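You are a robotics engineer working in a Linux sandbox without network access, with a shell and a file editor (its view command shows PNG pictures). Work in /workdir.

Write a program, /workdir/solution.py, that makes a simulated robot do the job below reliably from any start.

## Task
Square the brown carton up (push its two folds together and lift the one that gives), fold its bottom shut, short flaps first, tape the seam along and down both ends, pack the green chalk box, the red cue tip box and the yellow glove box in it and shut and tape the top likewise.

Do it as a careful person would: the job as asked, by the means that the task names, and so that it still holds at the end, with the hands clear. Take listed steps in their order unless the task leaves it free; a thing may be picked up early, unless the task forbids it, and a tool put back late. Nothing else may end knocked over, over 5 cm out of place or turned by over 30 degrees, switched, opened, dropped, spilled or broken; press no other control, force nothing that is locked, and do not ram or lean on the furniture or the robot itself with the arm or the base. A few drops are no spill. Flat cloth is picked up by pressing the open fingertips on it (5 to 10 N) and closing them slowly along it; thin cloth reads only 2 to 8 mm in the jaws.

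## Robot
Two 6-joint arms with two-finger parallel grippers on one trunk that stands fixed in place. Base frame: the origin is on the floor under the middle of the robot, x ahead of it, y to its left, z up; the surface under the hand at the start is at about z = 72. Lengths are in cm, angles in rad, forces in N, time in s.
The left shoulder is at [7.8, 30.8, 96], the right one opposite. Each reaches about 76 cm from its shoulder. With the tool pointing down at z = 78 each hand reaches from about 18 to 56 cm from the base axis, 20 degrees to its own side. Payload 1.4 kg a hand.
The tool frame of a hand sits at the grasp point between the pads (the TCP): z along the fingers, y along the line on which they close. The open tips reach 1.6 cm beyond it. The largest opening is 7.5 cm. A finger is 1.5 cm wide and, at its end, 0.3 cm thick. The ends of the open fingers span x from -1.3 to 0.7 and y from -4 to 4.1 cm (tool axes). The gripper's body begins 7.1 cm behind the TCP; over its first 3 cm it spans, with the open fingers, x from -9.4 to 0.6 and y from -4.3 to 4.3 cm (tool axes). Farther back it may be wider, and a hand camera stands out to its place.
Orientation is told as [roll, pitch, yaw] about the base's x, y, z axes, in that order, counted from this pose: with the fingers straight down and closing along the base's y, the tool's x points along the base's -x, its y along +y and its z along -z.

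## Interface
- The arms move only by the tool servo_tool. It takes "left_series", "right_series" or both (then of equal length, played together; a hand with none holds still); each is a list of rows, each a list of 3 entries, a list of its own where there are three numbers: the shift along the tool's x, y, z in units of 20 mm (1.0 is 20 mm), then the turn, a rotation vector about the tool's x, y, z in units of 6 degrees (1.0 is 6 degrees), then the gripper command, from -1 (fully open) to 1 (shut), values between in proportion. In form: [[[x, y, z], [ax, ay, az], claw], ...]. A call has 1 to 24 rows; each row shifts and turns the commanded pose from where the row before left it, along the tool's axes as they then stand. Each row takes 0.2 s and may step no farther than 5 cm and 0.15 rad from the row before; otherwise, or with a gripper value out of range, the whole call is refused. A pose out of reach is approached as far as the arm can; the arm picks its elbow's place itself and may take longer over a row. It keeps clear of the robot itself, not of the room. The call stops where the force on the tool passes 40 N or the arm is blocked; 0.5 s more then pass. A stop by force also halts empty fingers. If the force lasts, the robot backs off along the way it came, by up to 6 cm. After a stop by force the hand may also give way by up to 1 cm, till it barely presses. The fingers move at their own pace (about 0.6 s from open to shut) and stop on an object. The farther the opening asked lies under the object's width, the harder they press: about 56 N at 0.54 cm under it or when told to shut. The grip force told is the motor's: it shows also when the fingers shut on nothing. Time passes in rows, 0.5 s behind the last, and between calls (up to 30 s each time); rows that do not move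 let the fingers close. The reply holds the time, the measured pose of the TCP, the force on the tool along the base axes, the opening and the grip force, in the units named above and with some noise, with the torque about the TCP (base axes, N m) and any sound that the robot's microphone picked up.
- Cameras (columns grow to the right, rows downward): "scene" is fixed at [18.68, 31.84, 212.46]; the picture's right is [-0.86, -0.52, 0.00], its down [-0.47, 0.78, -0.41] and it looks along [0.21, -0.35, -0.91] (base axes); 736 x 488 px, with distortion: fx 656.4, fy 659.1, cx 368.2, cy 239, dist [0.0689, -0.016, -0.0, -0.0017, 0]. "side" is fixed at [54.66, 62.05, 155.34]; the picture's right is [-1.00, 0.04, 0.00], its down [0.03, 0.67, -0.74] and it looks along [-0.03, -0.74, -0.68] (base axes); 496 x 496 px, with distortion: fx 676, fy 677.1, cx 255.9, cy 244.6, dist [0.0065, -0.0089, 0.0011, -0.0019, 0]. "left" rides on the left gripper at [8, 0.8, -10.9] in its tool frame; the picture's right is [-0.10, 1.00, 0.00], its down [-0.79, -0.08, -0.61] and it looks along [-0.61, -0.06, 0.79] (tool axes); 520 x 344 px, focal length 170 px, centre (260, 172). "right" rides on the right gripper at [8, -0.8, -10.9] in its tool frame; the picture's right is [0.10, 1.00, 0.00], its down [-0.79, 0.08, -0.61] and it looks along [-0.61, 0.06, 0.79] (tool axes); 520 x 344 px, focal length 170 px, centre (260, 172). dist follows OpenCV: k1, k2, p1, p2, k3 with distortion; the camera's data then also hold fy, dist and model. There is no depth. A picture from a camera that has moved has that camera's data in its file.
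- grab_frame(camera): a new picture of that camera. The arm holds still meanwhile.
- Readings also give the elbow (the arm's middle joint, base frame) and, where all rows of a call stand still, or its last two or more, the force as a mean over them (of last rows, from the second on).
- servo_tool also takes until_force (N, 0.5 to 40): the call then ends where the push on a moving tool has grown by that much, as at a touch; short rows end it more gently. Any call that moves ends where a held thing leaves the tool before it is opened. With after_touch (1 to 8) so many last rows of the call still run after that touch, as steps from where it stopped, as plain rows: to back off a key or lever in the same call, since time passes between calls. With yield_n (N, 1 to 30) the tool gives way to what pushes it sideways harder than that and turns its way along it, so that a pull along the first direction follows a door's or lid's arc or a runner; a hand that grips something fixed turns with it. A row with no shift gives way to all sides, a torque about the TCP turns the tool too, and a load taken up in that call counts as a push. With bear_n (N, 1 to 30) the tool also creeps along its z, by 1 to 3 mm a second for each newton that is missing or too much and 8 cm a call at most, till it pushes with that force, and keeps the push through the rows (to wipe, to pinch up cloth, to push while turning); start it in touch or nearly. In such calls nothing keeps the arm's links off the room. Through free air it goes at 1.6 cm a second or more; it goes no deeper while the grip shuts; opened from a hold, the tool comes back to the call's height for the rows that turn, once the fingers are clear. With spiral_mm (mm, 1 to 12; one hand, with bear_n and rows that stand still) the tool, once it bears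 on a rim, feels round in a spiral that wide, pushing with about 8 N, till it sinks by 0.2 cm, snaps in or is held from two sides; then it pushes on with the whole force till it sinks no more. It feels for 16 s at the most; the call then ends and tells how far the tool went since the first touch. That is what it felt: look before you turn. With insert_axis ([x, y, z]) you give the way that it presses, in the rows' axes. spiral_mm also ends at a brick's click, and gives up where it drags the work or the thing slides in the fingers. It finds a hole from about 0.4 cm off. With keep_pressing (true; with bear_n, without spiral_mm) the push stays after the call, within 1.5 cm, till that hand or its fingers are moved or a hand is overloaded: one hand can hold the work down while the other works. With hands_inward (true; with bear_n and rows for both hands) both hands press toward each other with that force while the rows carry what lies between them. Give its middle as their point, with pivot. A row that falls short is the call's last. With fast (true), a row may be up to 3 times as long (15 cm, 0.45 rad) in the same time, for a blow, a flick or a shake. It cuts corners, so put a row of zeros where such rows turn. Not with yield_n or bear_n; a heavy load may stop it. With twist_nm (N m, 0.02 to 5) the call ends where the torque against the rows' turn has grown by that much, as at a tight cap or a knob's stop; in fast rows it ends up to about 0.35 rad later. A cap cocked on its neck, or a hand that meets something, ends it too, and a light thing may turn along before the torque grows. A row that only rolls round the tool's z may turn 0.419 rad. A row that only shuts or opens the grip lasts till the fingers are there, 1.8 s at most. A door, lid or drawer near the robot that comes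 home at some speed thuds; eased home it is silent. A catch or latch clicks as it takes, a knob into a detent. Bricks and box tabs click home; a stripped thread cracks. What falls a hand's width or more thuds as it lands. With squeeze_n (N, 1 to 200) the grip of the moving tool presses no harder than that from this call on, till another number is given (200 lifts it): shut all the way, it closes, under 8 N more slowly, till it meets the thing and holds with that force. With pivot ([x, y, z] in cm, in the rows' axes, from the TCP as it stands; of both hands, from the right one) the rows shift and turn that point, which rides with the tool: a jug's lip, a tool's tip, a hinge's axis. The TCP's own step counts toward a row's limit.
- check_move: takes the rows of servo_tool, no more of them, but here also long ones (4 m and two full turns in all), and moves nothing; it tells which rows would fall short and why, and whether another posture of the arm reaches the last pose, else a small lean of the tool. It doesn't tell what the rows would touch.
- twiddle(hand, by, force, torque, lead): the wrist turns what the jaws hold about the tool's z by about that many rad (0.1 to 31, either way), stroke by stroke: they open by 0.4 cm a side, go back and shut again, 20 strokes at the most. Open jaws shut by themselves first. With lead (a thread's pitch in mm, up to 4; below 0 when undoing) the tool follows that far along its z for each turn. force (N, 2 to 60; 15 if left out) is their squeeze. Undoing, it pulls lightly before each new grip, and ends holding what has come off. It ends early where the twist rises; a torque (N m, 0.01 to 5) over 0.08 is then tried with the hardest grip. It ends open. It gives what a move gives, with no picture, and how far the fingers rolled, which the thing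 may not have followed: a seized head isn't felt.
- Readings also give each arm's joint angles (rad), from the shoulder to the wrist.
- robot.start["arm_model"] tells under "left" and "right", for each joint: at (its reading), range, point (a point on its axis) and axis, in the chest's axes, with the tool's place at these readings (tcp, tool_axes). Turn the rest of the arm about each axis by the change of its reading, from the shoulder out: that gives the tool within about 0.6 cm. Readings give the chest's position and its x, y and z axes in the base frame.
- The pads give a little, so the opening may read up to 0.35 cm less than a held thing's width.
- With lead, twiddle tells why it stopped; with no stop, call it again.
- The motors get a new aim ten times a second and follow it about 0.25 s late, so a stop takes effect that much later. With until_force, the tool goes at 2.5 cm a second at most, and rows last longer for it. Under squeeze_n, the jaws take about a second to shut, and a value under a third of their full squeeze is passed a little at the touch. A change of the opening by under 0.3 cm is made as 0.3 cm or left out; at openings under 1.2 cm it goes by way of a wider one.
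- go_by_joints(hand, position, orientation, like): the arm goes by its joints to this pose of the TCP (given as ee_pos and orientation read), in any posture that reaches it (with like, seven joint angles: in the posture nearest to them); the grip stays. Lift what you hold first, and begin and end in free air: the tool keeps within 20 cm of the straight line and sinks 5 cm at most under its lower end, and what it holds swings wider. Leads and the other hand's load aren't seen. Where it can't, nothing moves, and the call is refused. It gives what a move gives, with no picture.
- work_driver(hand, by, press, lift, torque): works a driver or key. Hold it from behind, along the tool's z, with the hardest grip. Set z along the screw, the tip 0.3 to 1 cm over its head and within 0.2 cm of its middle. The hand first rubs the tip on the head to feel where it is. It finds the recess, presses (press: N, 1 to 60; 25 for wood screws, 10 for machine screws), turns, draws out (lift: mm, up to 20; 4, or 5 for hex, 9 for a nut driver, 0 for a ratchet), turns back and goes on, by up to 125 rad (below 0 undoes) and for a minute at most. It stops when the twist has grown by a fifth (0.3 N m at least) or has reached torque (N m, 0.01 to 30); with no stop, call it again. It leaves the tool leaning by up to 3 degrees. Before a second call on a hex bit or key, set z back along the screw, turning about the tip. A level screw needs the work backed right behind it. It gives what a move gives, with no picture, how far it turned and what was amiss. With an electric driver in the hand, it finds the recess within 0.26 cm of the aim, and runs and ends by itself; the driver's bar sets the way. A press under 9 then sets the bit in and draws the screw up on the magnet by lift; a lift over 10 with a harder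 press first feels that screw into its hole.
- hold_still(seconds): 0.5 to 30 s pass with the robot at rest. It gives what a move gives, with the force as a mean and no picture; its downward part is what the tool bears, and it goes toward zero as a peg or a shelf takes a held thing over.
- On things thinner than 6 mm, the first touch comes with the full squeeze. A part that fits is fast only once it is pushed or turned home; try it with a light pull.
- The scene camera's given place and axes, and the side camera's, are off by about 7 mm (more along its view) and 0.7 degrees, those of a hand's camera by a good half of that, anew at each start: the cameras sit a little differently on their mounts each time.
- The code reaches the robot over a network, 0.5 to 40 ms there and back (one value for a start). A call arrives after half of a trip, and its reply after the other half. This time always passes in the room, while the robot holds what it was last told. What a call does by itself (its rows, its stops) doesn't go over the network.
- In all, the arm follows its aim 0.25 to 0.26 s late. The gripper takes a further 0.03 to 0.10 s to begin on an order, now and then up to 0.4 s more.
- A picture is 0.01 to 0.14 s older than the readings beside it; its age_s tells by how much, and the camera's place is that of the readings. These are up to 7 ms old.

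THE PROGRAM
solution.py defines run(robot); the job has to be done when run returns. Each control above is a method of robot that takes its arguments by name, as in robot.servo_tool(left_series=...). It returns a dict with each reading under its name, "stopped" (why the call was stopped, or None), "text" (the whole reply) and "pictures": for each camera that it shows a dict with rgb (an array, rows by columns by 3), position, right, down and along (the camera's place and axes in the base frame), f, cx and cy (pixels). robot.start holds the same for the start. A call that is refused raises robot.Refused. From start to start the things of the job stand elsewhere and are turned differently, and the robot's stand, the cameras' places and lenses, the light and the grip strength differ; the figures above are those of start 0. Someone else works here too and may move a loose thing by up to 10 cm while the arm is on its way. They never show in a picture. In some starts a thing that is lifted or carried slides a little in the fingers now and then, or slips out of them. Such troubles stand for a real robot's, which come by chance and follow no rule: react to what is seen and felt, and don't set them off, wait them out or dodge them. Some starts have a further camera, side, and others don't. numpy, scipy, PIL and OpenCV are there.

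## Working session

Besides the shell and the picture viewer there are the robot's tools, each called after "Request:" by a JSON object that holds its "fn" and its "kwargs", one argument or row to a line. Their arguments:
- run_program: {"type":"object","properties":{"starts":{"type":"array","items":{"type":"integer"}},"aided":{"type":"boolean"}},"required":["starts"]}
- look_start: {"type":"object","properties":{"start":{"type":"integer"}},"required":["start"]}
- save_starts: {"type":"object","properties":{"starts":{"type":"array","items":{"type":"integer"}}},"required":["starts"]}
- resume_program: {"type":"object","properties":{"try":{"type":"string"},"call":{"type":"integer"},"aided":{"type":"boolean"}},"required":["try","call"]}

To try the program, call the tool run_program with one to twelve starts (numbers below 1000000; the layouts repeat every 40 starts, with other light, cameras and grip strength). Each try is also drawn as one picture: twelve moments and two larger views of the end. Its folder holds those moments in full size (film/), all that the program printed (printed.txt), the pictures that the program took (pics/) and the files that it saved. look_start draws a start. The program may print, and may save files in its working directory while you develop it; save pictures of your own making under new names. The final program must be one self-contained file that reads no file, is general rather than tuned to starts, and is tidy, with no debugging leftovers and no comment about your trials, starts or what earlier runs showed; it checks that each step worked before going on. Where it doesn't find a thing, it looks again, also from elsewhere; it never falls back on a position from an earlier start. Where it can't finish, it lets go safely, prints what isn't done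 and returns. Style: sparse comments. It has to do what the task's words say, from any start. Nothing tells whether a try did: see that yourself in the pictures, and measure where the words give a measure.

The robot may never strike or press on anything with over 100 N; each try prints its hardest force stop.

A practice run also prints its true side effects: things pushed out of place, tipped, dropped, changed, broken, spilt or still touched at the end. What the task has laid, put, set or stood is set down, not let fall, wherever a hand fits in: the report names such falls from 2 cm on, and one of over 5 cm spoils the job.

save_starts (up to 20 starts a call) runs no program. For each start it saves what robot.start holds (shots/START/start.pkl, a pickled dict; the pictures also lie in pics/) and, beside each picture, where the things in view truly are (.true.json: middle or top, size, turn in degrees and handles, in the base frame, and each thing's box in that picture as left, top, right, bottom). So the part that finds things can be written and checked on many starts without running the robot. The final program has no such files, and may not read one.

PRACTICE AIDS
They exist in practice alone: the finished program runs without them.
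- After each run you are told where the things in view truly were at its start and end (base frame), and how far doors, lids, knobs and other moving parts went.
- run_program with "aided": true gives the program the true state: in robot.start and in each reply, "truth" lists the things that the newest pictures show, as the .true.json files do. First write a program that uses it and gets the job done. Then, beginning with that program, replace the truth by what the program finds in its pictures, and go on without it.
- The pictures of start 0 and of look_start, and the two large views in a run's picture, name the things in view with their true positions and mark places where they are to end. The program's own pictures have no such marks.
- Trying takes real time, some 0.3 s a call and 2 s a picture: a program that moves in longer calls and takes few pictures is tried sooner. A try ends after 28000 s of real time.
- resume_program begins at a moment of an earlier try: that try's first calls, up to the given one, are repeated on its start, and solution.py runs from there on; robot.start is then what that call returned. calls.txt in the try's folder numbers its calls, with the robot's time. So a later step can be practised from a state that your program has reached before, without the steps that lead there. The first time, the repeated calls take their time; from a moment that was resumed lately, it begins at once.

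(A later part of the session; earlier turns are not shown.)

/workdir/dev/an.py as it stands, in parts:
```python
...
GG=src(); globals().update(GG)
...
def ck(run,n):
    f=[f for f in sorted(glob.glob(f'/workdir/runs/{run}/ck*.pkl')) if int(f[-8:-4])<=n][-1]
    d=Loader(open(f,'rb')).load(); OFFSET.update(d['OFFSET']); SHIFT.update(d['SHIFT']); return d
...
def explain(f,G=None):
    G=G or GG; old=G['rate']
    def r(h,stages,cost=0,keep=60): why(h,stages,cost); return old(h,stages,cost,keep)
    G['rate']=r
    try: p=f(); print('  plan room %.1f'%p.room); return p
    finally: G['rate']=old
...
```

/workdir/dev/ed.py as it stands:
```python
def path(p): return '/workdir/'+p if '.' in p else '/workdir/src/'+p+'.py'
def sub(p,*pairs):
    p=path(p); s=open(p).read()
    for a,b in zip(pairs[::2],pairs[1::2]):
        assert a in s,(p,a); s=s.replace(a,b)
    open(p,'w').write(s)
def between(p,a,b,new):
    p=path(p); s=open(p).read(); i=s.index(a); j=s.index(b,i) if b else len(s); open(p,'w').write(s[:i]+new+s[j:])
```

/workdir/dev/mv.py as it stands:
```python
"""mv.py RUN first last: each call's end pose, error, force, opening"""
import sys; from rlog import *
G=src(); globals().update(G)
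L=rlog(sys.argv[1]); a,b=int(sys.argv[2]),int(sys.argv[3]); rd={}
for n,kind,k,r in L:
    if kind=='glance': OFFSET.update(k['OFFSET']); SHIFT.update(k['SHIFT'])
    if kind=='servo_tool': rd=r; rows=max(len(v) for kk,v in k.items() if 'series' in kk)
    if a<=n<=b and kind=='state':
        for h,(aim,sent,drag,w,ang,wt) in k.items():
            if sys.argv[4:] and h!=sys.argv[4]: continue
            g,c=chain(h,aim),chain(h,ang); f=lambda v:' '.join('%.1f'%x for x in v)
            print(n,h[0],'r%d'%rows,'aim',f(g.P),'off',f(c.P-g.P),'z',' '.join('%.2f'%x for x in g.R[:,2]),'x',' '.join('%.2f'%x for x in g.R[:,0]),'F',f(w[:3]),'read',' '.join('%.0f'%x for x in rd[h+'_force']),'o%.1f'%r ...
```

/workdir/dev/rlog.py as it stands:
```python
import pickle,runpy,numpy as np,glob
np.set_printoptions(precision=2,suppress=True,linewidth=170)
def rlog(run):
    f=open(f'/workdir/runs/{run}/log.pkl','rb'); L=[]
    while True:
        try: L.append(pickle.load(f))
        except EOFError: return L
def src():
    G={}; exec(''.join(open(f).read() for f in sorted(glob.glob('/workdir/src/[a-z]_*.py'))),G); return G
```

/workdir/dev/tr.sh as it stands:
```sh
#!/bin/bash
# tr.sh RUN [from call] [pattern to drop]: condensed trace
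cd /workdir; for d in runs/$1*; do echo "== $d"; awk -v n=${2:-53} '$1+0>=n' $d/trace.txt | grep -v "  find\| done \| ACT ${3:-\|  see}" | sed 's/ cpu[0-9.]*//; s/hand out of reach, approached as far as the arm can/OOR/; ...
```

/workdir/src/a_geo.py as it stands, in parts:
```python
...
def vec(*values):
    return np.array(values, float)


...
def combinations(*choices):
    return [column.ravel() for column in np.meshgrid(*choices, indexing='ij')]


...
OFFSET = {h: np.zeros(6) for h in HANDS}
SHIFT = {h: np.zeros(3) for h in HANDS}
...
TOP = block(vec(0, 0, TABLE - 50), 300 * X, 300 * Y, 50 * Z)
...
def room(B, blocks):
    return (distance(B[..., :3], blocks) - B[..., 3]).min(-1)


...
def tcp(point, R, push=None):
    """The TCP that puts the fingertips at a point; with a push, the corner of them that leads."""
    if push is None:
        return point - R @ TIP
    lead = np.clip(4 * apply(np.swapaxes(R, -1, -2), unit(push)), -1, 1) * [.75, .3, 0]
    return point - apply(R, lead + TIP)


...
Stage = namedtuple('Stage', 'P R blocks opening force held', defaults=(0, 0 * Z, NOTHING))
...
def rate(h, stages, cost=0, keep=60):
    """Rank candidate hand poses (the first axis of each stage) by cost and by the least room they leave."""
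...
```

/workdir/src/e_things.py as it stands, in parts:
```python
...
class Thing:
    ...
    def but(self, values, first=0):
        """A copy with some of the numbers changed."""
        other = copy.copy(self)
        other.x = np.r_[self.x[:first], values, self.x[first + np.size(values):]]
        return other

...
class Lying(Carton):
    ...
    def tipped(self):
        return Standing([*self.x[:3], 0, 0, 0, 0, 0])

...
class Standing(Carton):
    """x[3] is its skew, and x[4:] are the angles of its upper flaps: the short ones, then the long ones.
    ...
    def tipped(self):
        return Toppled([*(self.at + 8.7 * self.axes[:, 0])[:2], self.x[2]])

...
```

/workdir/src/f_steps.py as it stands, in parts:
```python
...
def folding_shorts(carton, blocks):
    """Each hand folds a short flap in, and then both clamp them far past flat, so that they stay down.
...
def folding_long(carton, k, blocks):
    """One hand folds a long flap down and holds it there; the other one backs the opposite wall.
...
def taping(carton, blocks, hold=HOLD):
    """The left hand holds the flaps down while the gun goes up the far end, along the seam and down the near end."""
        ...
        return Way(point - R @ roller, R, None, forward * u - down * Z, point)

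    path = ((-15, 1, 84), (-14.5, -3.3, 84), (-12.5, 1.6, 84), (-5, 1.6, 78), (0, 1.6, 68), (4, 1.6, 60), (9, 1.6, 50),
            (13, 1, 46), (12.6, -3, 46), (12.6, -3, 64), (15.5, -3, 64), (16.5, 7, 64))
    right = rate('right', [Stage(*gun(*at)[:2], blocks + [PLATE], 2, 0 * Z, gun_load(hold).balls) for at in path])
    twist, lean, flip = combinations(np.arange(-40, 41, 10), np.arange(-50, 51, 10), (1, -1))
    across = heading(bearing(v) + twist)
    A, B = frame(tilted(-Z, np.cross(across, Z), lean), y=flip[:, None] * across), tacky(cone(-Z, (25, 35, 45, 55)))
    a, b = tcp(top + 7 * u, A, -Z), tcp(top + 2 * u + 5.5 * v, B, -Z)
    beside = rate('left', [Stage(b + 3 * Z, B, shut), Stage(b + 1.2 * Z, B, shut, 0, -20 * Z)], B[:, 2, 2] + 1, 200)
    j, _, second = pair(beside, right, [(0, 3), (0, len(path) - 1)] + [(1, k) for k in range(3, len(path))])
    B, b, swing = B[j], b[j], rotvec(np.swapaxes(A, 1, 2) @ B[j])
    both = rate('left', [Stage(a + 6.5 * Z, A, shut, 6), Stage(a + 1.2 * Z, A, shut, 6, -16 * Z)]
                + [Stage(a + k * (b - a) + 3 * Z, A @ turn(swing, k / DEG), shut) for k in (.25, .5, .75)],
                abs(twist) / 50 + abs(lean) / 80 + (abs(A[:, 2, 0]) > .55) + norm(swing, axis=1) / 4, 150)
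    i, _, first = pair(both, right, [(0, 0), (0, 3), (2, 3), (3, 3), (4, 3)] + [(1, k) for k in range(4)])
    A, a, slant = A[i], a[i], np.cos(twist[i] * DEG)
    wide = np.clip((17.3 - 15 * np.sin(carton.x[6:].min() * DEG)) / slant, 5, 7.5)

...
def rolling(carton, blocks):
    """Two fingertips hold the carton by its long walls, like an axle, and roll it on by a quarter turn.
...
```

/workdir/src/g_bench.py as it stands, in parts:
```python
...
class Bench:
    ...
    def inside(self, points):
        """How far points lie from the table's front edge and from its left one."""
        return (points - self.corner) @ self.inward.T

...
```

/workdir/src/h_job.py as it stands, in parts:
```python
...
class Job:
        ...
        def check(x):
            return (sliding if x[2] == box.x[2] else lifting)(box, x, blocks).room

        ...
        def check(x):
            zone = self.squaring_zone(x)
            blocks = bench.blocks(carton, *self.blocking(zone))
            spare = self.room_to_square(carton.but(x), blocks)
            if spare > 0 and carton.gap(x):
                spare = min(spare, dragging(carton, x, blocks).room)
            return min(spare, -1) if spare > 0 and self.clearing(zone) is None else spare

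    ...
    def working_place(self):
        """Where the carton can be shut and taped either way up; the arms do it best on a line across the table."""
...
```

```bash
cd /workdir; dev/tr.sh 103_start82 230 | grep -v heard | cut -c1-170 | awk '{k=$3" "$4" "$5; if (k!=p) print; p=k}' | head -70
```

```text
== runs/103_start82
 242 480 TROUBLE the folds do not give
 253 496 plan overfolding left right room0.2
 273 541 STEP 2 standing it up
 273 541 plan standing_up right room1.1
 293 588 hyp Standing [46.4 1.3 144.4 -5.6 0.0 -0.0 0.0 -0.0] f0.93/2.8 s1650
 293 588 hyp Lying [49.0 1.9 -139.7 86.6] f0.54/2.7 s1081
 293 588 plan shifting left room3.0
 308 614 STEP 3 folding its bottom shut
 308 614 plan folding_shorts left right room2.1
 336 657 ! [('stopped', 'stopped in row 7 (left hand): the held thing left the tool')]
 350 678 plan folding_long left right room2.6
 373 723 plan folding_long right left room2.5
 387 746 TROUBLE a flap does not go down
 398 761 plan shifting left room2.7
 431 814 plan folding_long right left room2.8
 450 844 STEP 4 taping its bottom
 456 854 plan nudging right room3.0
 470 875 plan taking right room3.0
 479 892 plan taping left right room0.0
 503 955 ! [('right OOR', 'row 1 (row 1: the other arm; short by 2.4 cm and 0.035 rad)')]
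 516 978 STEP 5 turning it over
 516 978 plan rolling left right room3.0
 535 1016 hyp Toppled [39.2 10.6 137.4] f0.84/3.0 s1301
 535 1016 hyp Standing [41.1 9.0 137.2 0.8 92.0 92.0 90.0 90.0] f0.64/3.0 s1044
 535 1016 hyp Standing [41.0 9.3 137.7 -1.2 -0.0 0.0 0.0 0.0] f0.66/3.0 s1106
 535 1016 plan rolling left right room0.9
 559 1063 hyp Toppled [42.8 3.5 167.9] f0.68/3.0 s948
 559 1063 hyp Standing [44.8 2.8 169.2 1.3 0.0 0.0 0.0 -0.0] f0.93/3.0 s1368
 564 1071 TROUBLE the carton has slipped from the fingertips
 573 1081 STEP 6 packing the green box
 578 1087 plan picking left room2.0
 591 1122 STEP 7 packing the red box
 597 1133 plan sliding left room3.0
 611 1155 plan picking left room1.2
 625 1190 STEP 8 packing the yellow box
 630 1198 plan shifting left room3.0
 653 1242 plan sliding left room2.9
 682 1298 plan picking left room0.5
 695 1329 STEP 9 folding its top shut
 695 1329 plan shifting left room3.0
 776 1441 TROUBLE it does not get there
 785 1451 plan shifting left room3.0
 862 1560 TROUBLE it does not get there
 871 1571 plan shifting left room3.0
 886 1591 plan folding_shorts left right room2.4
 923 1656 plan folding_long left right room2.6
 947 1701 plan folding_long right left room2.7
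 969 1737 STEP 10 taping its top
 974 1742 plan taking right room3.0
 982 1756 plan taping left right room-2.1
 982 1756 TROUBLE the arms have no room for it
1002 1783 plan taking right room3.0
1010 1796 plan taping left right room-2.2
1010 1796 TROUBLE the arms have no room for it
1030 1824 plan taking right room3.0
1038 1837 plan taping left right room-2.2
1038 1837 TROUBLE the arms have no room for it
1058 1864 plan taking right room3.0
1066 1878 plan taping left right room-2.2
1066 1878 TROUBLE the arms have no room for it
1081 1898 STOPPED the arms have no room for it
```

```bash
cd /workdir; dev/tr.sh 103_start82 690 '\|XX' | grep "see carton" | cut -c1-150 | awk 'NR%2==1' | head -16; dev/py dev/mv.py 103_start82 380 387 | cut -c1-150; dev/py - <<'E'
from an import *
d=ck('103_start82',695); j=d['job']; print('work',j.work,'corner',j.bench.corner,j.bench.inside(vec(*j.work[:2],72)))
for b in j.bench.loose: print(b.name,b.x)
E
```

```text
 699 1332 see carton None [35.0 -2.3 166.1 2.1 0.0 0.1 0.0 -0.0] err [0.0 -0.3 0.1 -0.6 -5.9 0.4 -1.3 -0.6] z5.2 tilt90 f0.55/2.3
 716 1361 see carton off2.1 [43.0 0.1 137.9 2.2 0.0 0.1 0.0 -0.0] err [-0.1 -0.3 -0.1 -0.0 -5.9 0.4 -1.3 -0.6] z5.2 tilt90 f0.69/3.0 f0.69/3.0
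 731 1381 see carton off2.5 [43.1 -0.4 135.7 2.4 0.0 0.1 0.0 -0.1] err [-0.1 -0.3 -0.3 -0.0 -5.7 0.4 -1.3 -0.6] z5.2 tilt90 f0.69/3.0 f0.69/3.0
 746 1401 see carton off2.5 [43.4 -0.8 135.1 2.6 0.0 0.1 0.0 -0.1] err [-0.2 -0.3 -0.9 0.7 -5.7 0.4 -1.2 -0.6] z5.2 tilt90 f0.70/3.0 f0.70/3.0
 761 1422 see carton off2.5 [43.7 -1.1 134.7 2.3 0.0 0.1 0.0 -0.1] err [-0.1 -0.3 -0.3 -0.1 -5.3 0.4 -1.2 -0.6] z5.2 tilt90 f0.71/3.0
 776 1441 see carton off2.4 [44.1 -1.4 135.2 2.3 0.0 0.1 0.0 -0.1] err [-0.0 -0.3 0.2 -0.3 -5.2 0.4 -1.2 -0.6] z5.2 tilt90 f0.72/3.0
 790 1460 see carton off0.4 [43.8 -1.3 135.0 1.5 0.0 0.1 0.0 -0.1] err [-0.3 -0.2 0.0 -1.1 -5.2 0.4 -1.2 -0.6] z5.2 tilt90 f0.71/2.4
 806 1486 see carton off0.3 [43.9 -1.3 135.5 2.7 0.0 0.1 -0.0 -0.1] err [-0.2 -0.3 -0.5 0.8 -5.3 0.4 -1.2 -0.6] z5.2 tilt90 f0.62/2.6
 821 1506 see carton off0.2 [44.0 -1.1 135.2 2.0 0.0 0.2 -0.0 -0.1] err [-0.0 -0.3 0.2 -0.3 -5.1 0.5 -1.2 -0.6] z5.2 tilt90 f0.63/2.6
 836 1525 see carton off0.1 [44.1 -1.2 135.9 2.3 0.0 0.2 -0.0 -0.1] err [-0.0 -0.3 -0.1 0.4 -5.3 0.5 -1.2 -0.6] z5.2 tilt90 f0.62/2.6
 851 1544 see carton off0.2 [44.1 -1.2 135.5 2.7 0.0 0.2 -0.0 -0.1] err [-0.1 -0.2 0.5 0.3 -5.2 0.5 -1.2 -0.6] z5.2 tilt90 f0.63/2.6
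 871 1571 see carton off0.2 [44.1 -1.1 134.1 2.8 0.0 0.2 -0.0 -0.1] err [-0.1 -0.2 -0.9 0.2 -5.2 0.5 -1.2 -0.6] z5.2 tilt90 f0.77/3.0
 886 1591 see carton off1.9 [44.2 -1.0 135.6 2.4 0.0 0.2 -0.0 -0.2] err [-0.1 -0.2 -0.4 0.3 -5.1 0.5 -1.2 -0.7] z5.2 tilt90 f0.72/3.0
 923 1656 see carton off1.2 [44.5 -0.7 133.8 1.9 92.0 92.0 0.0 -0.2] err [-0.3 -0.2 -0.2 0.1 -1.3 3.7 -0.9 -0.7] z5.2 tilt90 f0.83/2.8
 947 1701 see carton off0.3 [44.6 -0.6 133.7 2.1 92.0 92.0 49.9 -0.2] err [-0.2 -0.2 -0.3 0.1 -1.3 3.8 -2.0 -0.7] z5.2 tilt90 f0.84/2.9
 969 1737 see carton off0.1 [44.6 -0.6 134.1 3.1 92.0 92.0 50.6 51.7] err [-0.2 -0.2 0.1 0.8 -1.3 3.3 -1.2 -0.6] z5.2 tilt90 f0.88/3.0
380 r r3 aim 36.8 -8.7 96.5 off 0.0 -0.2 -0.1 z 0.34 0.00 -0.94 x -0.66 -0.71 -0.24 F 0.0 0.0 0.0 read -5 -6 -4 o0.0
380 l r3 aim 48.7 7.4 89.4 off -0.1 -0.1 -0.1 z 0.00 -0.50 -0.87 x -1.00 -0.01 0.00 F 0.0 0.0 0.0 read 11 -3 1 o0.0
381 r r5 aim 38.5 -6.3 96.7 off -0.0 -0.1 -0.3 z 0.34 0.00 -0.94 x -0.66 -0.71 -0.24 F 2.1 2.8 -2.4 read -8 -9 -2 o0.0
381 l r5 aim 48.7 7.4 89.4 off -0.1 -0.2 -0.2 z 0.00 -0.50 -0.87 x -1.00 -0.01 0.00 F -2.0 -2.9 0.0 read 10 2 -0 o0.0
382 r r3 aim 39.6 -4.7 96.3 off -0.3 -0.6 -0.1 z 0.34 0.00 -0.94 x -0.66 -0.71 -0.24 F 1.9 2.6 -2.2 read -9 -10 -2 o0.0
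382 l r3 aim 48.7 7.4 89.4 off -0.0 -0.1 -0.2 z 0.00 -0.50 -0.87 x -1.00 -0.01 0.00 F -1.9 -2.6 0.0 read 9 2 -0 o0.0
383 r r3 aim 40.5 -3.5 95.4 off -0.6 -1.2 -0.4 z 0.34 0.00 -0.94 x -0.66 -0.71 -0.24 F 2.0 2.7 -3.3 read -9 -11 -0 o0.0
383 l r3 aim 48.7 7.4 89.4 off 0.0 -0.1 -0.1 z 0.00 -0.50 -0.87 x -1.00 -0.01 0.00 F -1.9 -2.7 0.0 read 7 3 -1 o0.0
384 r r2 aim 40.5 -3.5 95.4 off -0.6 -1.1 -0.5 z 0.34 0.00 -0.94 x -0.66 -0.71 -0.24 F 2.7 3.7 -4.6 read -9 -12 1 o0.0
384 l r2 aim 48.7 7.4 89.4 off -0.0 -0.2 -0.1 z 0.00 -0.50 -0.87 x -1.00 -0.01 0.00 F -2.7 -3.8 0.0 read 9 2 -2 o0.0
385 r r3 aim 41.1 -2.7 94.3 off -1.2 -2.0 -0.7 z 0.34 0.00 -0.94 x -0.66 -0.71 -0.24 F 2.3 3.2 -6.7 read -11 -13 4 o0.0
385 l r3 aim 48.7 7.4 89.4 off 0.2 0.1 -0.1 z 0.00 -0.50 -0.87 x -1.00 -0.01 0.00 F -2.2 -3.2 0.0 read 6 3 -0 o0.0
386 r r2 aim 41.1 -2.7 94.3 off -1.3 -2.1 -1.1 z 0.34 0.00 -0.94 x -0.66 -0.71 -0.24 F 3.0 4.2 -8.9 read -11 -15 4 o0.0
386 l r2 aim 48.7 7.4 89.4 off 0.2 0.2 -0.1 z 0.00 -0.50 -0.87 x -1.00 -0.01 0.00 F -3.0 -4.2 0.0 read 14 3 1 o0.0
387 r r3 aim 41.5 -2.1 92.8 off -1.9 -3.0 -0.7 z 0.34 0.00 -0.94 x -0.66 -0.71 -0.24 F 1.8 2.5 -11.6 read -4 -8 13 o0.0
387 l r3 aim 48.7 7.4 89.4 off 0.4 0.5 -0.2 z 0.00 -0.50 -0.87 x -1.00 -0.01 0.00 F -1.8 -2.5 0.0 read 8 3 -1 o0.0
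work [ 44.6   -0.25 140.  ] corner [55.01 38.96 72.  ] [20.5 35. ]
carton [ 35.04  -2.33 166.09   2.06   0.02   0.05   0.01  -0.04]
tape gun [ 41.64 -24.86 -43.64]
green box [51.89 28.38 32.  ]
red box [56.2  20.19 46.85]
yellow box [46.32 10.95 94.69]
```

```bash
cd /workdir; cat > /tmp/a.py <<'E'
from an import *
import time
d=ck('103_start82',100); j=d['job']; print('work',j.work); b=j.bench
old=GG['cheapest']
def ch(poses,cost,check,*a):
    def c2(x):
        r=check(x); o=[]
        for up in (False,True):
            c=Standing([*x,0,0,0,0,0],up); longs=c.but([92,92,50,50],4); sh=c.but([92,92],4); B=b.fixed
            o+=[taping(longs,B).room,folding_shorts(c,B).room,folding_long(sh,2,B).room,folding_long(sh.but(50,6),3,B).room]+([] if up else [rolling(c,B).room,rolling(c.tipped(),B).room])
        print(x,'T%.1f E%.1f'%((x[0]-x[1])/2**.5,(x[0]+x[1])/2**.5),'%.1f'%r,np.round(o,1)); return r
    return old(poses,cost,c2,*a)
GG['cheapest']=ch
j.work=None
print(j.working_place())
E
dev/py /tmp/a.py | cut -c1-200
```

```text
work [ 44.6   -0.25 140.  ]
[ 38.25   4.02 150.  ] T24.2 E29.9 -0.4 [ 0.4  1.2  2.6  2.6  3.   2.8 -0.4  2.2  2.6  2.4]
[ 39.29  -1.28 145.  ] T28.7 E26.9 0.1 [0.6 2.2 2.6 2.6 3.  3.  0.1 3.  2.6 2.6]
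[ 42.51   8.25 150.  ] T24.2 E35.9 -3.8 [ 0.4 -3.8  2.6  2.8  2.7  3.  -0.3  0.9  2.6  2.7]
[ 32.93  -1.26 150.  ] T24.2 E22.4 -2.9 [-2.9  2.5  2.6  2.4  3.   2.5 -2.8  0.9  2.6  2.4]
[ 38.21  -6.58 140.  ] T31.7 E22.4 0.3 [0.6 3.  2.6 2.7 3.  3.  0.3 3.  2.7 2.7]
[ 38.25   4.02 125.  ] T24.2 E29.9 -5.2 [-4.6  3.   2.6  2.6  3.   3.  -5.2  2.6  2.5  2.6]
[ 44.6   -0.25 140.  ] T31.7 E31.4 0.4 [0.8 1.2 2.6 2.4 2.7 3.  0.4 2.2 2.6 2.7]
[ 47.81   7.17 145.  ] T28.7 E38.9 -2.9 [-0.7 -2.9  2.6  2.6  3.   3.  -1.8 -2.2  2.6  2.6]
[ 40.34  -4.47 125.  ] T31.7 E25.4 -2.5 [-2.4  3.   2.6  2.6  3.   1.3 -2.5  3.   2.6  2.6]
[ 38.25   4.02 160.  ] T24.2 E29.9 -0.3 [ 0.3 -0.2  2.5  2.6  2.7  2.6 -0.3  1.2  2.7  2.7]
[ 40.34  -4.47 160.  ] T31.7 E25.4 -0.2 [ 1.   0.   2.6  2.7  2.7  2.5 -0.2  1.2  2.7  2.7]
[ 32.92  -3.38 125.  ] T25.7 E20.9 -1.8 [-0.5  3.   2.6  2.6  0.9  2.5 -1.8  1.6  2.5  2.6]
[ 42.52  10.37 130.  ] T22.7 E37.4 -5.7 [-5.5  2.2  2.6  2.6  1.4  2.6 -5.7  3.   2.5  2.7]
[ 46.73   1.87 140.  ] T31.7 E34.4 -0.9 [-0.9 -0.2  2.6  2.4  3.   1.4 -0.8  1.2  2.6  2.4]
[ 45.71  11.42 160.  ] T24.2 E40.4 -3.8 [-2.8 -4.6  2.6  2.6  2.5  3.   0.5 -3.8  2.7  2.7]
[ 36.09  -6.57 160.  ] T30.2 E20.9 -0.9 [-0.9  1.2  2.6  2.7  2.8  3.  -0.9  1.1  2.7  2.7]
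[ 35.06   0.85 160.  ] T24.2 E25.4 -1.0 [-1.   1.2  2.7  2.7  2.9  3.  -1.   0.9  2.7  2.7]
[ 43.54   0.82 160.  ] T30.2 E31.4 -2.9 [ 2.  -2.9  2.6  2.6  3.   3.   0.7 -2.2  2.7  2.7]
[ 52.05   7.15 130.  ] T31.8 E41.9 -5.8 [ -5.8  -4.    2.5   2.3   1.5 -14.8  -5.8  -0.2   2.5   2.4]
[ 34.     1.92 130.  ] T22.7 E25.4 -3.5 [-1.9  3.   2.6  2.7  1.8  2.6 -3.5  1.8  2.5  2.7]
[ 44.6   -0.25 140.  ]
```

```bash
cd /workdir; sed -n 60,100p dev/an.py; cat > /tmp/a.py <<'E'
from an import *
d=ck('103_start82',100); j=d['job']; b=j.bench; print(OFFSET,SHIFT)
for x in ([39.29,-1.28,145],[44.6,-.25,134]):
  for up in (True,):
    c=Standing([*x,0,92,92,50,50],up); print(x,up); explain(lambda: taping(c,b.fixed),GG)
E
dev/py /tmp/a.py | cut -c1-420;  sed -n '/^def taping/,/def gun/p' src/f_steps.py; sed -n '/^def pair/,$p' src/a_geo.py
```

```text
        P,R=np.broadcast_to(s.P,(n,3))[i],np.broadcast_to(s.R,(n,3,3))[i]; Q,m=joints(h,P,R); c=chain(h,Q); L=Q+spring(h,c,s.force)
        r=dict(lim=10*m,guard=guard(h,Q,s.opening),link=room(links(c),s.blocks),skin=3*room(skin(c,s.opening,s.held),s.blocks),led=min(10*slack(h,L),guard(h,L,s.opening))+.5); k=min(r,key=r.get)
        if k=='lim': k+=str(np.minimum(Q-OFFSET[h]-LOW,HIGH-Q+OFFSET[h]).argmin()+1 if slack(h,Q)<=m+1e-9 else 'R')
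        if k in('skin','link'): k+='#%d'%np.argmin([room(skin(c,s.opening,s.held) if k=='skin' else links(c),[b]) for b in s.blocks])
        out.append('%s%.1f'%(k+':',min(r.values())))
    print('  ',h,'room%.1f cost%.1f'%(o.room[0],o.cost[0]),*out)
RATE=rate
def explain(f,G=None):
    G=G or GG; old=G['rate']
    def r(h,stages,cost=0,keep=60): why(h,stages,cost); return old(h,stages,cost,keep)
    G['rate']=r
    try: p=f(); print('  plan room %.1f'%p.room); return p
    finally: G['rate']=old
def showglance(run,n,r=20,size=330,true=True):
    ck(run,n); L=rlog(run); V=views(run,L); g=[e[2] for e in L if e[1]=='glance' and e[0]==n][-1]; th=GG[g['cls']].__new__(GG[g['cls']]); th.__dict__.update(g['d']); ims=[]; S=[]
    for k in sorted(k for k in V if k<=n)[-3:]:
        v=V[k]; s=Sight(v,g['white'][v.camera]); S.append(s); p=th.at+th.height*Z
        ims.append(crop(draw(v,th.shape,th.x,k=2),v,p,r,2,size)); m=s.map(th.paint,g['blocks'][1:],norm(p-v.C)); ims.append(crop(cv2.cvtColor(np.uint8(127+127*m),cv2.COLOR_GRAY2BGR),v,p,r,1,size))
    return th,g,S,ims
{'left': array([-0.  ,  0.01,  0.01,  0.02, -0.  , -0.06]), 'right': array([-0.  ,  0.01,  0.  , -0.  , -0.01, -0.02])} {'left': array([ 0.55, -0.31,  0.19]), 'right': array([-0.12, -0.35,  0.28])}
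[39.29, -1.28, 145] True
   right room0.8 cost0.0 lim5:9.1 lim5:9.2 lim5:9.5 lim3:9.5 lim1:7.7 lim1:5.1 lim1:2.2 lim1:0.8 lim1:0.9 lim1:3.0 lim1:2.2 lim1:1.9
   left room3.0 cost0.1 skin#11:9.6 skin#11:4.2
   left room3.0 cost0.1 lim4:3.4 skin#11:3.9 lim4:4.4 lim4:4.1 lim4:3.5
  plan room 0.1
[44.6, -0.25, 134] True
   right room2.4 cost0.0 lim5:10.9 lim5:11.0 lim5:11.4 lim1:10.8 lim1:8.0 lim1:5.8 lim1:3.6 lim1:2.4 lim1:2.5 lim1:4.2 lim1:3.5 lim1:3.3
   left room3.0 cost0.1 lim4:9.5 skin#11:4.3
   left room3.0 cost0.4 lim4:5.1 skin#11:3.9 lim4:6.6 lim4:7.0 lim4:8.0
  plan room -2.3
def taping(carton, blocks, hold=HOLD):
    """The left hand holds the flaps down while the gun goes up the far end, along the seam and down the near end."""
    u, v, top = carton.side(0)[0], carton.side(2)[0], carton.at + carton.top * Z
    roller, shut = (ROLLER - hold[0]) @ hold[1], blocks + carton.but([90] * 4, 4).blocks()

    def gun(along, up, pitch, forward=0, down=0):
def pair(first, second, together):
    """The best two options and their room, given which of their stages happen together."""
    gap = np.min([apart(first.hulls[i][:, None], second.hulls[j][None]) for i, j in together], 0)
    a, b = first.room[:, None], second.room[None]
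    spare = np.minimum(gap - 1, np.minimum(a, b))
    value = worth(spare) + .1 * (a + b) + .03 * np.minimum(gap, 8) - first.cost[:, None] - second.cost
    i, j = np.unravel_index(value.argmax(), value.shape)
    return first.index[i], second.index[j], spare[i, j]
```

```bash
cd /workdir; cat > /tmp/a.py <<'E'
from an import *
d=ck('103_start82',100); j=d['job']; b=j.bench
old=GG['pair']
def pr(first,second,together):
    i,k,s=old(first,second,together); a=list(first.index).index(i)
    o=[]
    for p,q in together:
        A,B=first.hulls[p][a],second.hulls[q][0]; D=norm(A[:,None,:3]-B[:,:3],axis=-1)-A[:,None,3]-B[:,3]; m=np.unravel_index(D.argmin(),D.shape); o.append('%d/%d:%.1f(%d,%d)'%(p,q,D.min()-1,*m))
    print('  spare %.1f room %.1f n%d'%(s,first.room[a],len(first.index)),*o); return i,k,s
GG['pair']=pr
for x in ([39.29,-1.28,145],[44.6,-.25,134],[44.6,-.25,140],[40,-4.5,135]):
    c=Standing([*x,0,92,92,50,50],True); print(x); taping(c,b.fixed)
E
dev/py /tmp/a.py | cut -c1-420; sed -n '/^def intrusion/,/^def guard/p' src/a_geo.py
```

```text
[39.29, -1.28, 145]
  spare 0.8 room 2.8 n196 0/3:1.7(5,24) 0/11:1.6(15,18) 1/3:2.7(5,16) 1/4:1.7(3,16) 1/5:2.2(3,16) 1/6:2.3(7,16) 1/7:2.6(25,17) 1/8:1.9(25,17) 1/9:2.5(15,17) 1/10:2.5(24,17) 1/11:1.8(15,12)
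  spare 0.1 room 2.0 n57 0/0:17.0(9,15) 0/3:5.7(11,9) 2/3:3.3(11,23) 3/3:0.8(14,23) 4/3:0.1(5,23) 1/0:20.1(11,15) 1/1:20.7(11,15) 1/2:17.6(11,15) 1/3:10.4(11,15)
[44.6, -0.25, 134]
  spare -2.3 room 3.0 n168 0/3:4.9(9,15) 0/11:-1.5(15,17) 1/3:10.4(1,15) 1/4:7.0(3,15) 1/5:5.1(3,15) 1/6:-0.2(15,17) 1/7:-2.3(24,17) 1/8:-0.5(7,16) 1/9:0.5(7,16) 1/10:-1.1(7,16) 1/11:-0.6(15,18)
  spare 1.9 room 3.0 n56 0/0:12.9(22,4) 0/3:1.9(22,17) 2/3:2.1(14,23) 3/3:3.6(14,23) 4/3:4.9(9,15) 1/0:15.7(22,23) 1/1:14.9(22,2) 1/2:13.2(22,23) 1/3:4.6(22,23)
[44.6, -0.25, 140]
  spare 0.4 room 3.0 n177 0/3:4.9(9,15) 0/11:1.9(15,9) 1/3:9.5(3,15) 1/4:7.2(3,15) 1/5:6.3(1,15) 1/6:2.5(15,17) 1/7:1.2(24,17) 1/8:0.4(24,17) 1/9:2.6(15,17) 1/10:2.3(15,17) 1/11:2.6(15,23)
  spare 2.3 room 3.0 n55 0/0:15.2(14,2) 0/3:3.7(22,4) 2/3:3.0(14,23) 3/3:3.7(5,23) 4/3:5.1(9,15) 1/0:19.7(22,2) 1/1:18.1(22,2) 1/2:17.3(22,23) 1/3:8.6(22,23)
[40, -4.5, 135]
  spare 1.4 room 3.0 n186 0/3:4.9(9,15) 0/11:1.8(7,16) 1/3:9.8(3,15) 1/4:7.1(1,15) 1/5:5.9(1,15) 1/6:2.9(15,17) 1/7:1.4(24,17) 1/8:1.9(7,16) 1/9:2.3(7,16) 1/10:1.8(7,16) 1/11:3.1(15,9)
  spare 1.3 room 3.0 n50 0/0:12.3(22,4) 0/3:1.3(22,17) 2/3:1.4(14,23) 3/3:2.5(5,23) 4/3:5.0(9,15) 1/0:15.3(22,23) 1/1:14.4(22,2) 1/2:12.7(22,23) 1/3:4.1(22,23)
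def intrusion(points, blocks, margin=1):
    """How much a set of points reaches into the blocks and a margin round them."""
    return np.maximum(margin - distance(points, blocks), 0).sum(-1)


# ---------------------------------------------------------------- the arms' model

SIDE = {'left': -1, 'right': 1}
BASE = {h: vec(6, -30 * SIDE[h], 96) for h in HANDS}
LOW = vec(-1.6, -1.536, .035, -1.536, .035, -2.059)
HIGH = vec(1.64, 2.059, 3.054, 1.536, 3.107, 2.059)
# Set by the calibration: true less read joint angles, and how far each arm's base lies from its place.
OFFSET = {h: np.zeros(6) for h in HANDS}
SHIFT = {h: np.zeros(3) for h in HANDS}
STIFFNESS = vec(80, 80, 80, 10, 10, 10)
UPPER, FORE, WRIST, TOOL = 26.4, vec(24.5, 0, 6), 7.4, vec(4.4, 0, 16.63)
AHEAD = spin(1, np.pi / 2)
TIP = vec(-.1, 0, 1.6)
PLATE = block(vec(-5.3, 0, 82.6), 20 * X, 42 * Y, 2.3 * Z)
MAST = block(vec(-5.3, 0, 135), 2 * X, 2 * Y, 50 * Z)
TRUNK = [PLATE, MAST] + [block(BASE[h] - 5.6 * Z, 3.3 * X, 3.3 * Y, 10 * Z) for h in HANDS]
TOP = block(vec(0, 0, TABLE - 50), 300 * X, 300 * Y, 50 * Z)

# Balls (x, y, z, radius) round the robot's parts.
HAND_BALLS = vec([0, 0, 0, 1.2], [-1.5, 0, -3.5, 2.5], [-2, 2, -8, 2.6], [-2, -2, -8, 2.6], [-7, 2, -8, 2.6],
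                 [-7, -2, -8, 2.6], [-4.4, 0, -12.5, 3.2], [8, 0, -10.9, 2.6], [4, 0, -10, 2.6])
JAW_BALLS = vec([-.4, 0, .3, 1], [-.3, 1.6, -5.6, 1], [-8.4, 1.4, -6, 1.2])
FORE_BALLS = vec([0, 0, 0, 5.5], [3.5, 0, 3.5, 4.6], [10, 0, 5.5, 4.6], [15, 0, 6.5, 4], [19.5, 0, 7, 4],
                 [24.5, 0, 6, 5.5])
WRIST_BALLS = vec([3.7, 0, 4.4, 3.9], [7.7, 0, 6.8, 3.7], [7, 0, -.3, 3.4])
UPPER_BALLS = vec([0, 0, -8, 4], [0, 0, -15, 4])
GUARD_FINGER = vec([-.4, 0, .3, 0], [-.3, .5, -2.7, 0], [-.3, 1.6, -5.6, 0], [-4.8, 1.6, -5.5, 0], [-8.4, 1.4, -6, 0])
GUARD_BODY = vec([-7.9, 3.1, -7.8, 0], [-.7, 2.9, -7.2, 0], [-3.6, 3, -8.1, 0], [8.9, .9, -12.3, 0], [3, .7, -12.6, 0],
                 [-4.4, 0, -16.63, 2.2])
BODY_BALLS = vec(*([x, y, -8.6, 1.6] for x in (-7.9, -4.4, -.9) for y in (-2.8, 0, 2.8)), [-4.4, 0, -12.5, 3.3],
                 [8, .6, -11.2, 1.8], [8, -.6, -11.2, 1.8], [5.3, 0, -11.2, 1], [2.6, 0, -11.2, 1])
FINGER_BALLS = vec([.3, .15, 1.3, .3], [-.7, .15, 1.3, .3], [.2, .3, -.4, .4], [0, .45, -2.2, .55], [0, .55, -4, .65],
                   [0, .65, -5.8, .75], [-1.9, .3, 0, .4], [-3.2, .4, -1.4, .5], [-4.5, .45, -2.7, .55],
                   [-6.5, .55, -3.6, .65], [-8.7, .6, -4.6, .7], [-8.7, .65, -6.3, .75])
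NOTHING = np.zeros((0, 4))

Chain = namedtuple('Chain', 'P R turret upper fore wrist shoulder elbow bend cuff')


def chain(h, Q):
    g, q = SIDE[h], np.moveaxis(Q, -1, 0)
    turret, pitch = spin(2, g * q[0]), q[1] + q[2] - np.pi / 2
    upper, fore, wrist = (turret @ spin(1, a) for a in (q[1], pitch, pitch + q[3]))
    shoulder = BASE[h] + SHIFT[h] + 2 * turret[..., 0]
    elbow = shoulder + UPPER * upper[..., 2]
    bend = elbow + fore @ FORE
    cuff = bend + WRIST * wrist[..., 0]
    R = wrist @ spin(2, -g * (q[4] - np.pi / 2)) @ spin(0, g * q[5]) @ AHEAD
    return Chain(cuff + R @ TOOL, R, turret, upper, fore, wrist, shoulder, elbow, bend, cuff)


def slack(h, Q):
    return np.minimum(Q - OFFSET[h] - LOW, HIGH - Q + OFFSET[h]).min(-1)


def limited(h, Q, margin=0):
    return np.clip(Q, LOW + OFFSET[h] + margin, HIGH + OFFSET[h] - margin)


def joints(h, P, R):
    """Inverse kinematics: the joint angles, and the margin (rad) to their limits and to full stretch."""
    g, fore = SIDE[h], norm(FORE)
    W = P - R @ TOOL - BASE[h] - SHIFT[h]
    swing = np.arctan2(W[..., 1], W[..., 0])
    N = spin(2, -swing) @ R @ AHEAD.T
    yaw, roll = np.arcsin(np.clip(N[..., 1, 0], -1, 1)), np.arctan2(-N[..., 1, 2], N[..., 1, 1])
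    pitch = (np.arctan2(-N[..., 2, 0], N[..., 0, 0]) + 2) % (2 * np.pi) - 2
    r, z = np.hypot(W[..., 0], W[..., 1]) - 2 - WRIST * np.cos(pitch), W[..., 2] + WRIST * np.sin(pitch)
    span = np.hypot(r, z)
    knee = np.arccos(np.clip((span ** 2 - UPPER ** 2 - fore ** 2) / (2 * UPPER * fore), -1, 1))
    lift = np.arctan2(r, z) - np.arctan2(fore * np.sin(knee), UPPER + fore * np.cos(knee))
    knee = knee + np.arctan2(FORE[2], FORE[0])
    Q = np.stack([g * swing, lift, knee, pitch - lift - knee + np.pi / 2, np.pi / 2 - g * yaw, g * roll], -1)
    return Q, np.minimum(slack(h, Q), (UPPER + fore - span) / 8)


def spring(h, c, force, moment=0):
    """How far the soft joints must be led ahead for the tool to exert a force and a moment about the TCP."""
    y = c.turret[..., 1]
    axes = np.stack([SIDE[h] * c.turret[..., 2], y, y, y, -SIDE[h] * c.wrist[..., 2], SIDE[h] * c.R[..., 2]], -2)
    arms = c.P[..., None, :] - np.stack([BASE[h] + 0 * c.P, c.shoulder, c.elbow, c.bend, c.cuff, c.cuff], -2)
    torques = np.cross(arms / 100, force[..., None, :]) + (moment + 0 * force)[..., None, :]
    return (axes * torques).sum(-1) / STIFFNESS


def lag(c, drags, weight):
    """How far friction lets the joints trail in the directions that they last moved in; it grows with what they bear."""
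    moments = (c.P - 11 * c.R[..., 2] + .7 * c.bend)[..., None, :] + np.stack([c.elbow - 2.7 * c.shoulder, -1.7 * c.elbow], -2)
    friction = vec(.4, .38, .31, 1.08, 1, .87) + weight * vec(0, .04, 0, .06, 0, 0) + 0 * drags
    friction[..., 1:3] += abs(apply(moments, c.turret[..., 0])) * [.0138, .0163]
    return (friction * drags - vec(0, .17, .14, 0, 0, 0)) * DEG


def balls(P, R, local):
    centres = place(P, R, local[:, :3])
    return np.concatenate([centres, np.broadcast_to(local[:, 3:], centres.shape[:-1] + (1,))], -1)


def links(c):
    return np.concatenate([balls(c.elbow, c.fore, FORE_BALLS), balls(c.bend, c.wrist, WRIST_BALLS),
                           balls(c.elbow, c.upper, UPPER_BALLS)], -2)


def hull(c, opening=0, held=NOTHING):
    jaw = JAW_BALLS + [0, opening / 2, 0, 0]
    return np.concatenate([balls(c.P, c.R, np.vstack([HAND_BALLS, jaw, jaw * [1, -1, 1, 1], held])), links(c)], -2)


def skin(c, opening, held=NOTHING):
    finger = FINGER_BALLS + [0, opening / 2, 0, 0]
    return balls(c.P, c.R, np.vstack([finger, finger * [1, -1, 1, 1], BODY_BALLS, held]))


def room(B, blocks):
    return (distance(B[..., :3], blocks) - B[..., 3]).min(-1)


def apart(A, B):
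    gaps = norm(A[..., :, None, :3] - B[..., None, :, :3], axis=-1) - A[..., :, None, 3] - B[..., None, :, 3]
    return gaps.min((-1, -2))


def guard(h, Q, opening):
```

```bash
cd /workdir; cat > /tmp/e.py <<'E'
from ed import *
sub('f_steps','''    a, b = tcp(top + 7 * u, A, -Z), tcp(top + 2 * u + 5.5 * v, B, -Z)
    beside = rate('left', [Stage(b + 3 * Z, B, shut), Stage(b + 1.2 * Z, B, shut, 0, -20 * Z)], B[:, 2, 2] + 1, 200)
''','''    i, along = combinations(range(len(B)), (-1, 2, 4.5))
    B, a, b = B[i], tcp(top + 7 * u, A, -Z), tcp(top + along[:, None] * u + 5.5 * v, B[i], -Z)
    beside = rate('left', [Stage(b + 3 * Z, B, shut), Stage(b + 1.2 * Z, B, shut, 0, -20 * Z)], B[:, 2, 2] + 1 + abs(along - 2) / 8, 500)
''')
E
cp src/f_steps.py /tmp/f_steps.bak
cat > /tmp/map.py <<'E'
from an import *
import sys,time
out={}
t=time.time()
for T in (22,26,30,34,38,42):
    print('T',T)
    for yaw in (130,135,140,145,150,155):
        row=[]
        for E in range(16,35,2):
            x=[(T+E)/2**.5,(E-T)/2**.5,yaw]
            row.append(taping(Standing([*x,0,92,92,50,50],True),[TOP]).room)
        print('  ',yaw,' '.join('%4.1f'%max(r,-3) for r in row))
print(time.time()-t)
E
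dev/py /tmp/map.py > /tmp/m0.txt & sleep 3; dev/py /tmp/e.py; dev/py /tmp/map.py > /tmp/m1.txt; wait; echo "E=16..34"; paste /tmp/m0.txt /tmp/m1.txt | expand -t 60
```

```text
E=16..34
T 22                                                        T 22
   130 -3.0 -1.7 -0.8 -1.3 -2.7 -3.0 -3.0 -3.0 -3.0 -3.0       130 -3.0 -1.7 -0.8 -1.2 -2.7 -3.0 -3.0 -3.0 -3.0 -3.0
   135 -3.0 -3.0 -2.8 -1.1 -0.4 -1.5 -3.0 -3.0 -3.0 -3.0       135 -3.0 -3.0 -2.8 -1.1 -0.4 -1.6 -2.9 -3.0 -3.0 -3.0
   140 -3.0 -3.0 -3.0 -3.0 -1.8 -0.3 -0.7 -2.2 -3.0 -3.0       140 -3.0 -3.0 -3.0 -3.0 -1.8 -0.3 -0.5 -2.0 -3.0 -3.0
   145 -3.0 -3.0 -3.0 -3.0 -3.0 -1.8 -0.3  0.2 -1.1 -2.4       145 -3.0 -3.0 -3.0 -3.0 -3.0 -1.8 -0.3  0.2 -1.0 -2.3
   150 -3.0 -3.0 -3.0 -3.0 -3.0 -2.1 -1.0 -0.2  0.4 -0.0       150 -3.0 -3.0 -3.0 -3.0 -3.0 -2.1 -1.0 -0.2  0.4  0.1
   155 -3.0 -3.0 -3.0 -3.0 -3.0 -2.1 -1.1 -0.1  0.3  0.6       155 -3.0 -3.0 -3.0 -3.0 -3.0 -2.1 -1.1 -0.1  0.3  0.6
T 26                                                        T 26
   130 -3.0 -1.6 -0.2 -0.4 -1.4 -2.2 -3.0 -3.0 -3.0 -3.0       130 -3.0 -1.6 -0.2  0.1 -1.0 -1.9 -2.7 -3.0 -3.0 -3.0
   135 -3.0 -2.8 -1.6 -0.4  0.2 -0.7 -1.3 -2.3 -3.0 -3.0       135 -3.0 -2.8 -1.6 -0.4  0.2 -0.3 -0.9 -1.9 -2.4 -3.0
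   140 -3.0 -3.0 -2.4 -1.2 -0.1  0.3  0.3 -0.6 -1.2 -2.2       140 -3.0 -3.0 -2.4 -1.2 -0.1  0.3  0.3 -0.3 -0.9 -1.7
   145 -3.0 -3.0 -3.0 -1.7 -0.6  0.1  0.3  0.8  0.4 -0.4       145 -3.0 -3.0 -3.0 -1.7 -0.6  0.1  0.3  0.8  0.4  0.0
   150 -3.0 -3.0 -3.0 -2.1 -0.6 -0.4 -0.4 -0.3  1.1  1.1       150 -3.0 -3.0 -3.0 -2.1 -0.6 -0.4 -0.4 -0.3  1.1  1.1
   155 -3.0 -3.0 -3.0 -2.3 -0.8 -0.3  0.2  0.3  0.9  1.2       155 -3.0 -3.0 -3.0 -2.3 -0.8 -0.3  0.2  0.3  0.9  1.2
T 30                                                        T 30
   130 -0.6  0.1  0.5  0.4 -0.7 -1.5 -2.5 -3.0 -3.0 -3.0       130 -0.6  0.1  0.5  0.4 -0.2 -1.1 -1.5 -2.2 -2.8 -3.0
   135 -1.3 -0.4  0.1  0.5  0.7  0.7 -0.3 -1.5 -2.3 -2.8       135 -1.3 -0.4  0.1  0.5  0.7  0.7 -0.1 -0.8 -1.8 -2.1
   140 -2.3 -0.9 -0.2  0.2  0.4  0.5  1.3  1.1 -0.2 -1.2       140 -2.3 -0.9 -0.2  0.2  0.4  0.5  1.3  1.1  0.2 -1.0
   145 -2.8 -1.6 -0.5 -0.0  0.4  0.9  1.2  1.6  1.9  1.2       145 -2.8 -1.6 -0.5 -0.0  0.4  0.9  1.2  1.6  1.9  1.4
   150 -2.1 -1.5 -0.8 -0.4  0.2  0.3  0.7  1.5  1.9  2.3       150 -2.1 -1.5 -0.8 -0.4  0.2  0.3  0.7  1.5  1.9  2.3
   155 -2.6 -1.8 -1.1 -0.5  0.1  0.3  0.9  1.0  1.3  1.3       155 -2.6 -1.8 -1.1 -0.5  0.1  0.3  0.9  1.0  1.3  1.3
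T 34                                                        T 34
   130  0.4  0.9  1.3  1.2  0.6 -0.2 -1.4 -1.5 -3.0 -3.0       130  0.4  0.9  1.3  1.2  1.0  0.5 -0.2 -1.4 -2.3 -3.0
   135  0.0  0.3  0.7  1.1  1.7  1.6  0.5 -0.0 -1.4 -2.1       135  0.0  0.3  0.7  1.1  1.7  2.1  1.4  0.5 -0.5 -0.9
   140 -0.4  0.1  0.6  0.3  1.5  1.9  2.2  1.8  0.6 -0.2       140 -0.4  0.1  0.6  0.3  1.5  1.9  2.2  2.2  1.3  0.5
   145 -0.8 -0.2  0.4  0.9  1.3  1.8  2.2  2.3  2.7  1.8       145 -0.8 -0.2  0.4  0.9  1.3  1.8  2.2  2.3  2.7  2.3
   150 -1.2 -0.5  0.1  0.3  0.4  1.5  2.1  2.2  2.2  2.7       150 -1.2 -0.5  0.1  0.3  0.4  1.5  2.1  2.2  2.2  2.7
   155 -1.7 -0.8 -0.0  0.4  0.9  0.9  1.3  1.8  1.8  1.8       155 -1.7 -0.8 -0.0  0.4  0.9  0.9  1.3  1.8  1.8  1.8
T 38                                                        T 38
   130  1.0  1.8  2.2  1.2  0.3  0.1 -2.4 -3.0 -3.0 -3.0       130  1.0  1.8  2.2  1.2  1.0  0.1 -0.9 -1.7 -2.8 -3.0
   135  0.5  1.5  1.9  2.0  2.0  0.9 -0.3 -0.8 -1.9 -2.1       135  0.5  1.5  1.9  2.3  2.7  2.0  1.3  0.1 -1.3 -1.9
   140  0.3  0.4  1.7  2.1  2.5  2.9  2.3  1.2  0.4 -0.2       140  0.3  0.4  1.7  2.1  2.5  2.9  2.3  2.0  0.7  0.0
   145  0.3  0.4  1.5  2.0  2.3  2.7  3.0  3.0  2.7  1.8       145  0.3  0.4  1.5  2.0  2.3  2.7  3.0  3.0  2.7  1.8
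   150 -0.0  0.7  1.4  2.0  2.2  2.2  2.2  2.2  2.7  2.7       150 -0.0  0.7  1.4  2.0  2.2  2.2  2.2  2.2  2.7  2.7
   155 -0.3  0.4  1.4  1.7  1.3  1.8  1.8  1.8  2.5  2.0       155 -0.3  0.4  1.4  1.7  1.3  1.8  1.8  1.8  2.5  2.0
T 42                                                        T 42
   130  0.9  0.9  0.9  0.5 -0.4 -1.1 -1.8 -2.2 -1.8 -3.0       130  2.4  1.8  0.9  1.0  0.5 -0.5 -1.4 -1.5 -1.8 -2.3
   135  2.0  2.0  2.0  2.0  1.9  1.1  0.4 -0.6 -0.7 -2.1       135  2.2  2.7  2.6  2.0  1.9  1.7  0.7 -0.1 -0.5 -1.0
   140  2.0  2.5  3.0  3.0  3.0  3.0  2.7  1.8  0.4 -1.2       140  2.0  2.5  3.0  3.0  3.0  3.0  2.7  2.1  1.3  0.5
   145  1.8  2.3  2.8  3.0  3.0  3.0  3.0  2.4  1.7  1.1       145  1.8  2.3  2.8  3.0  3.0  3.0  3.0  2.4  3.0  2.4
   150  1.1  1.4  1.5  2.4  2.7  2.7  2.7  2.7  2.7  0.6       150  1.1  1.4  1.5  2.4  2.7  2.7  2.7  2.7  2.7  0.6
   155  0.5  0.7  1.1  1.5  2.0  2.5  2.5  2.1  0.4 -1.1       155  0.5  0.7  1.1  1.5  2.0  2.5  2.5  2.1  0.4 -1.1
33.1033935546875                                            81.74554991722107
```

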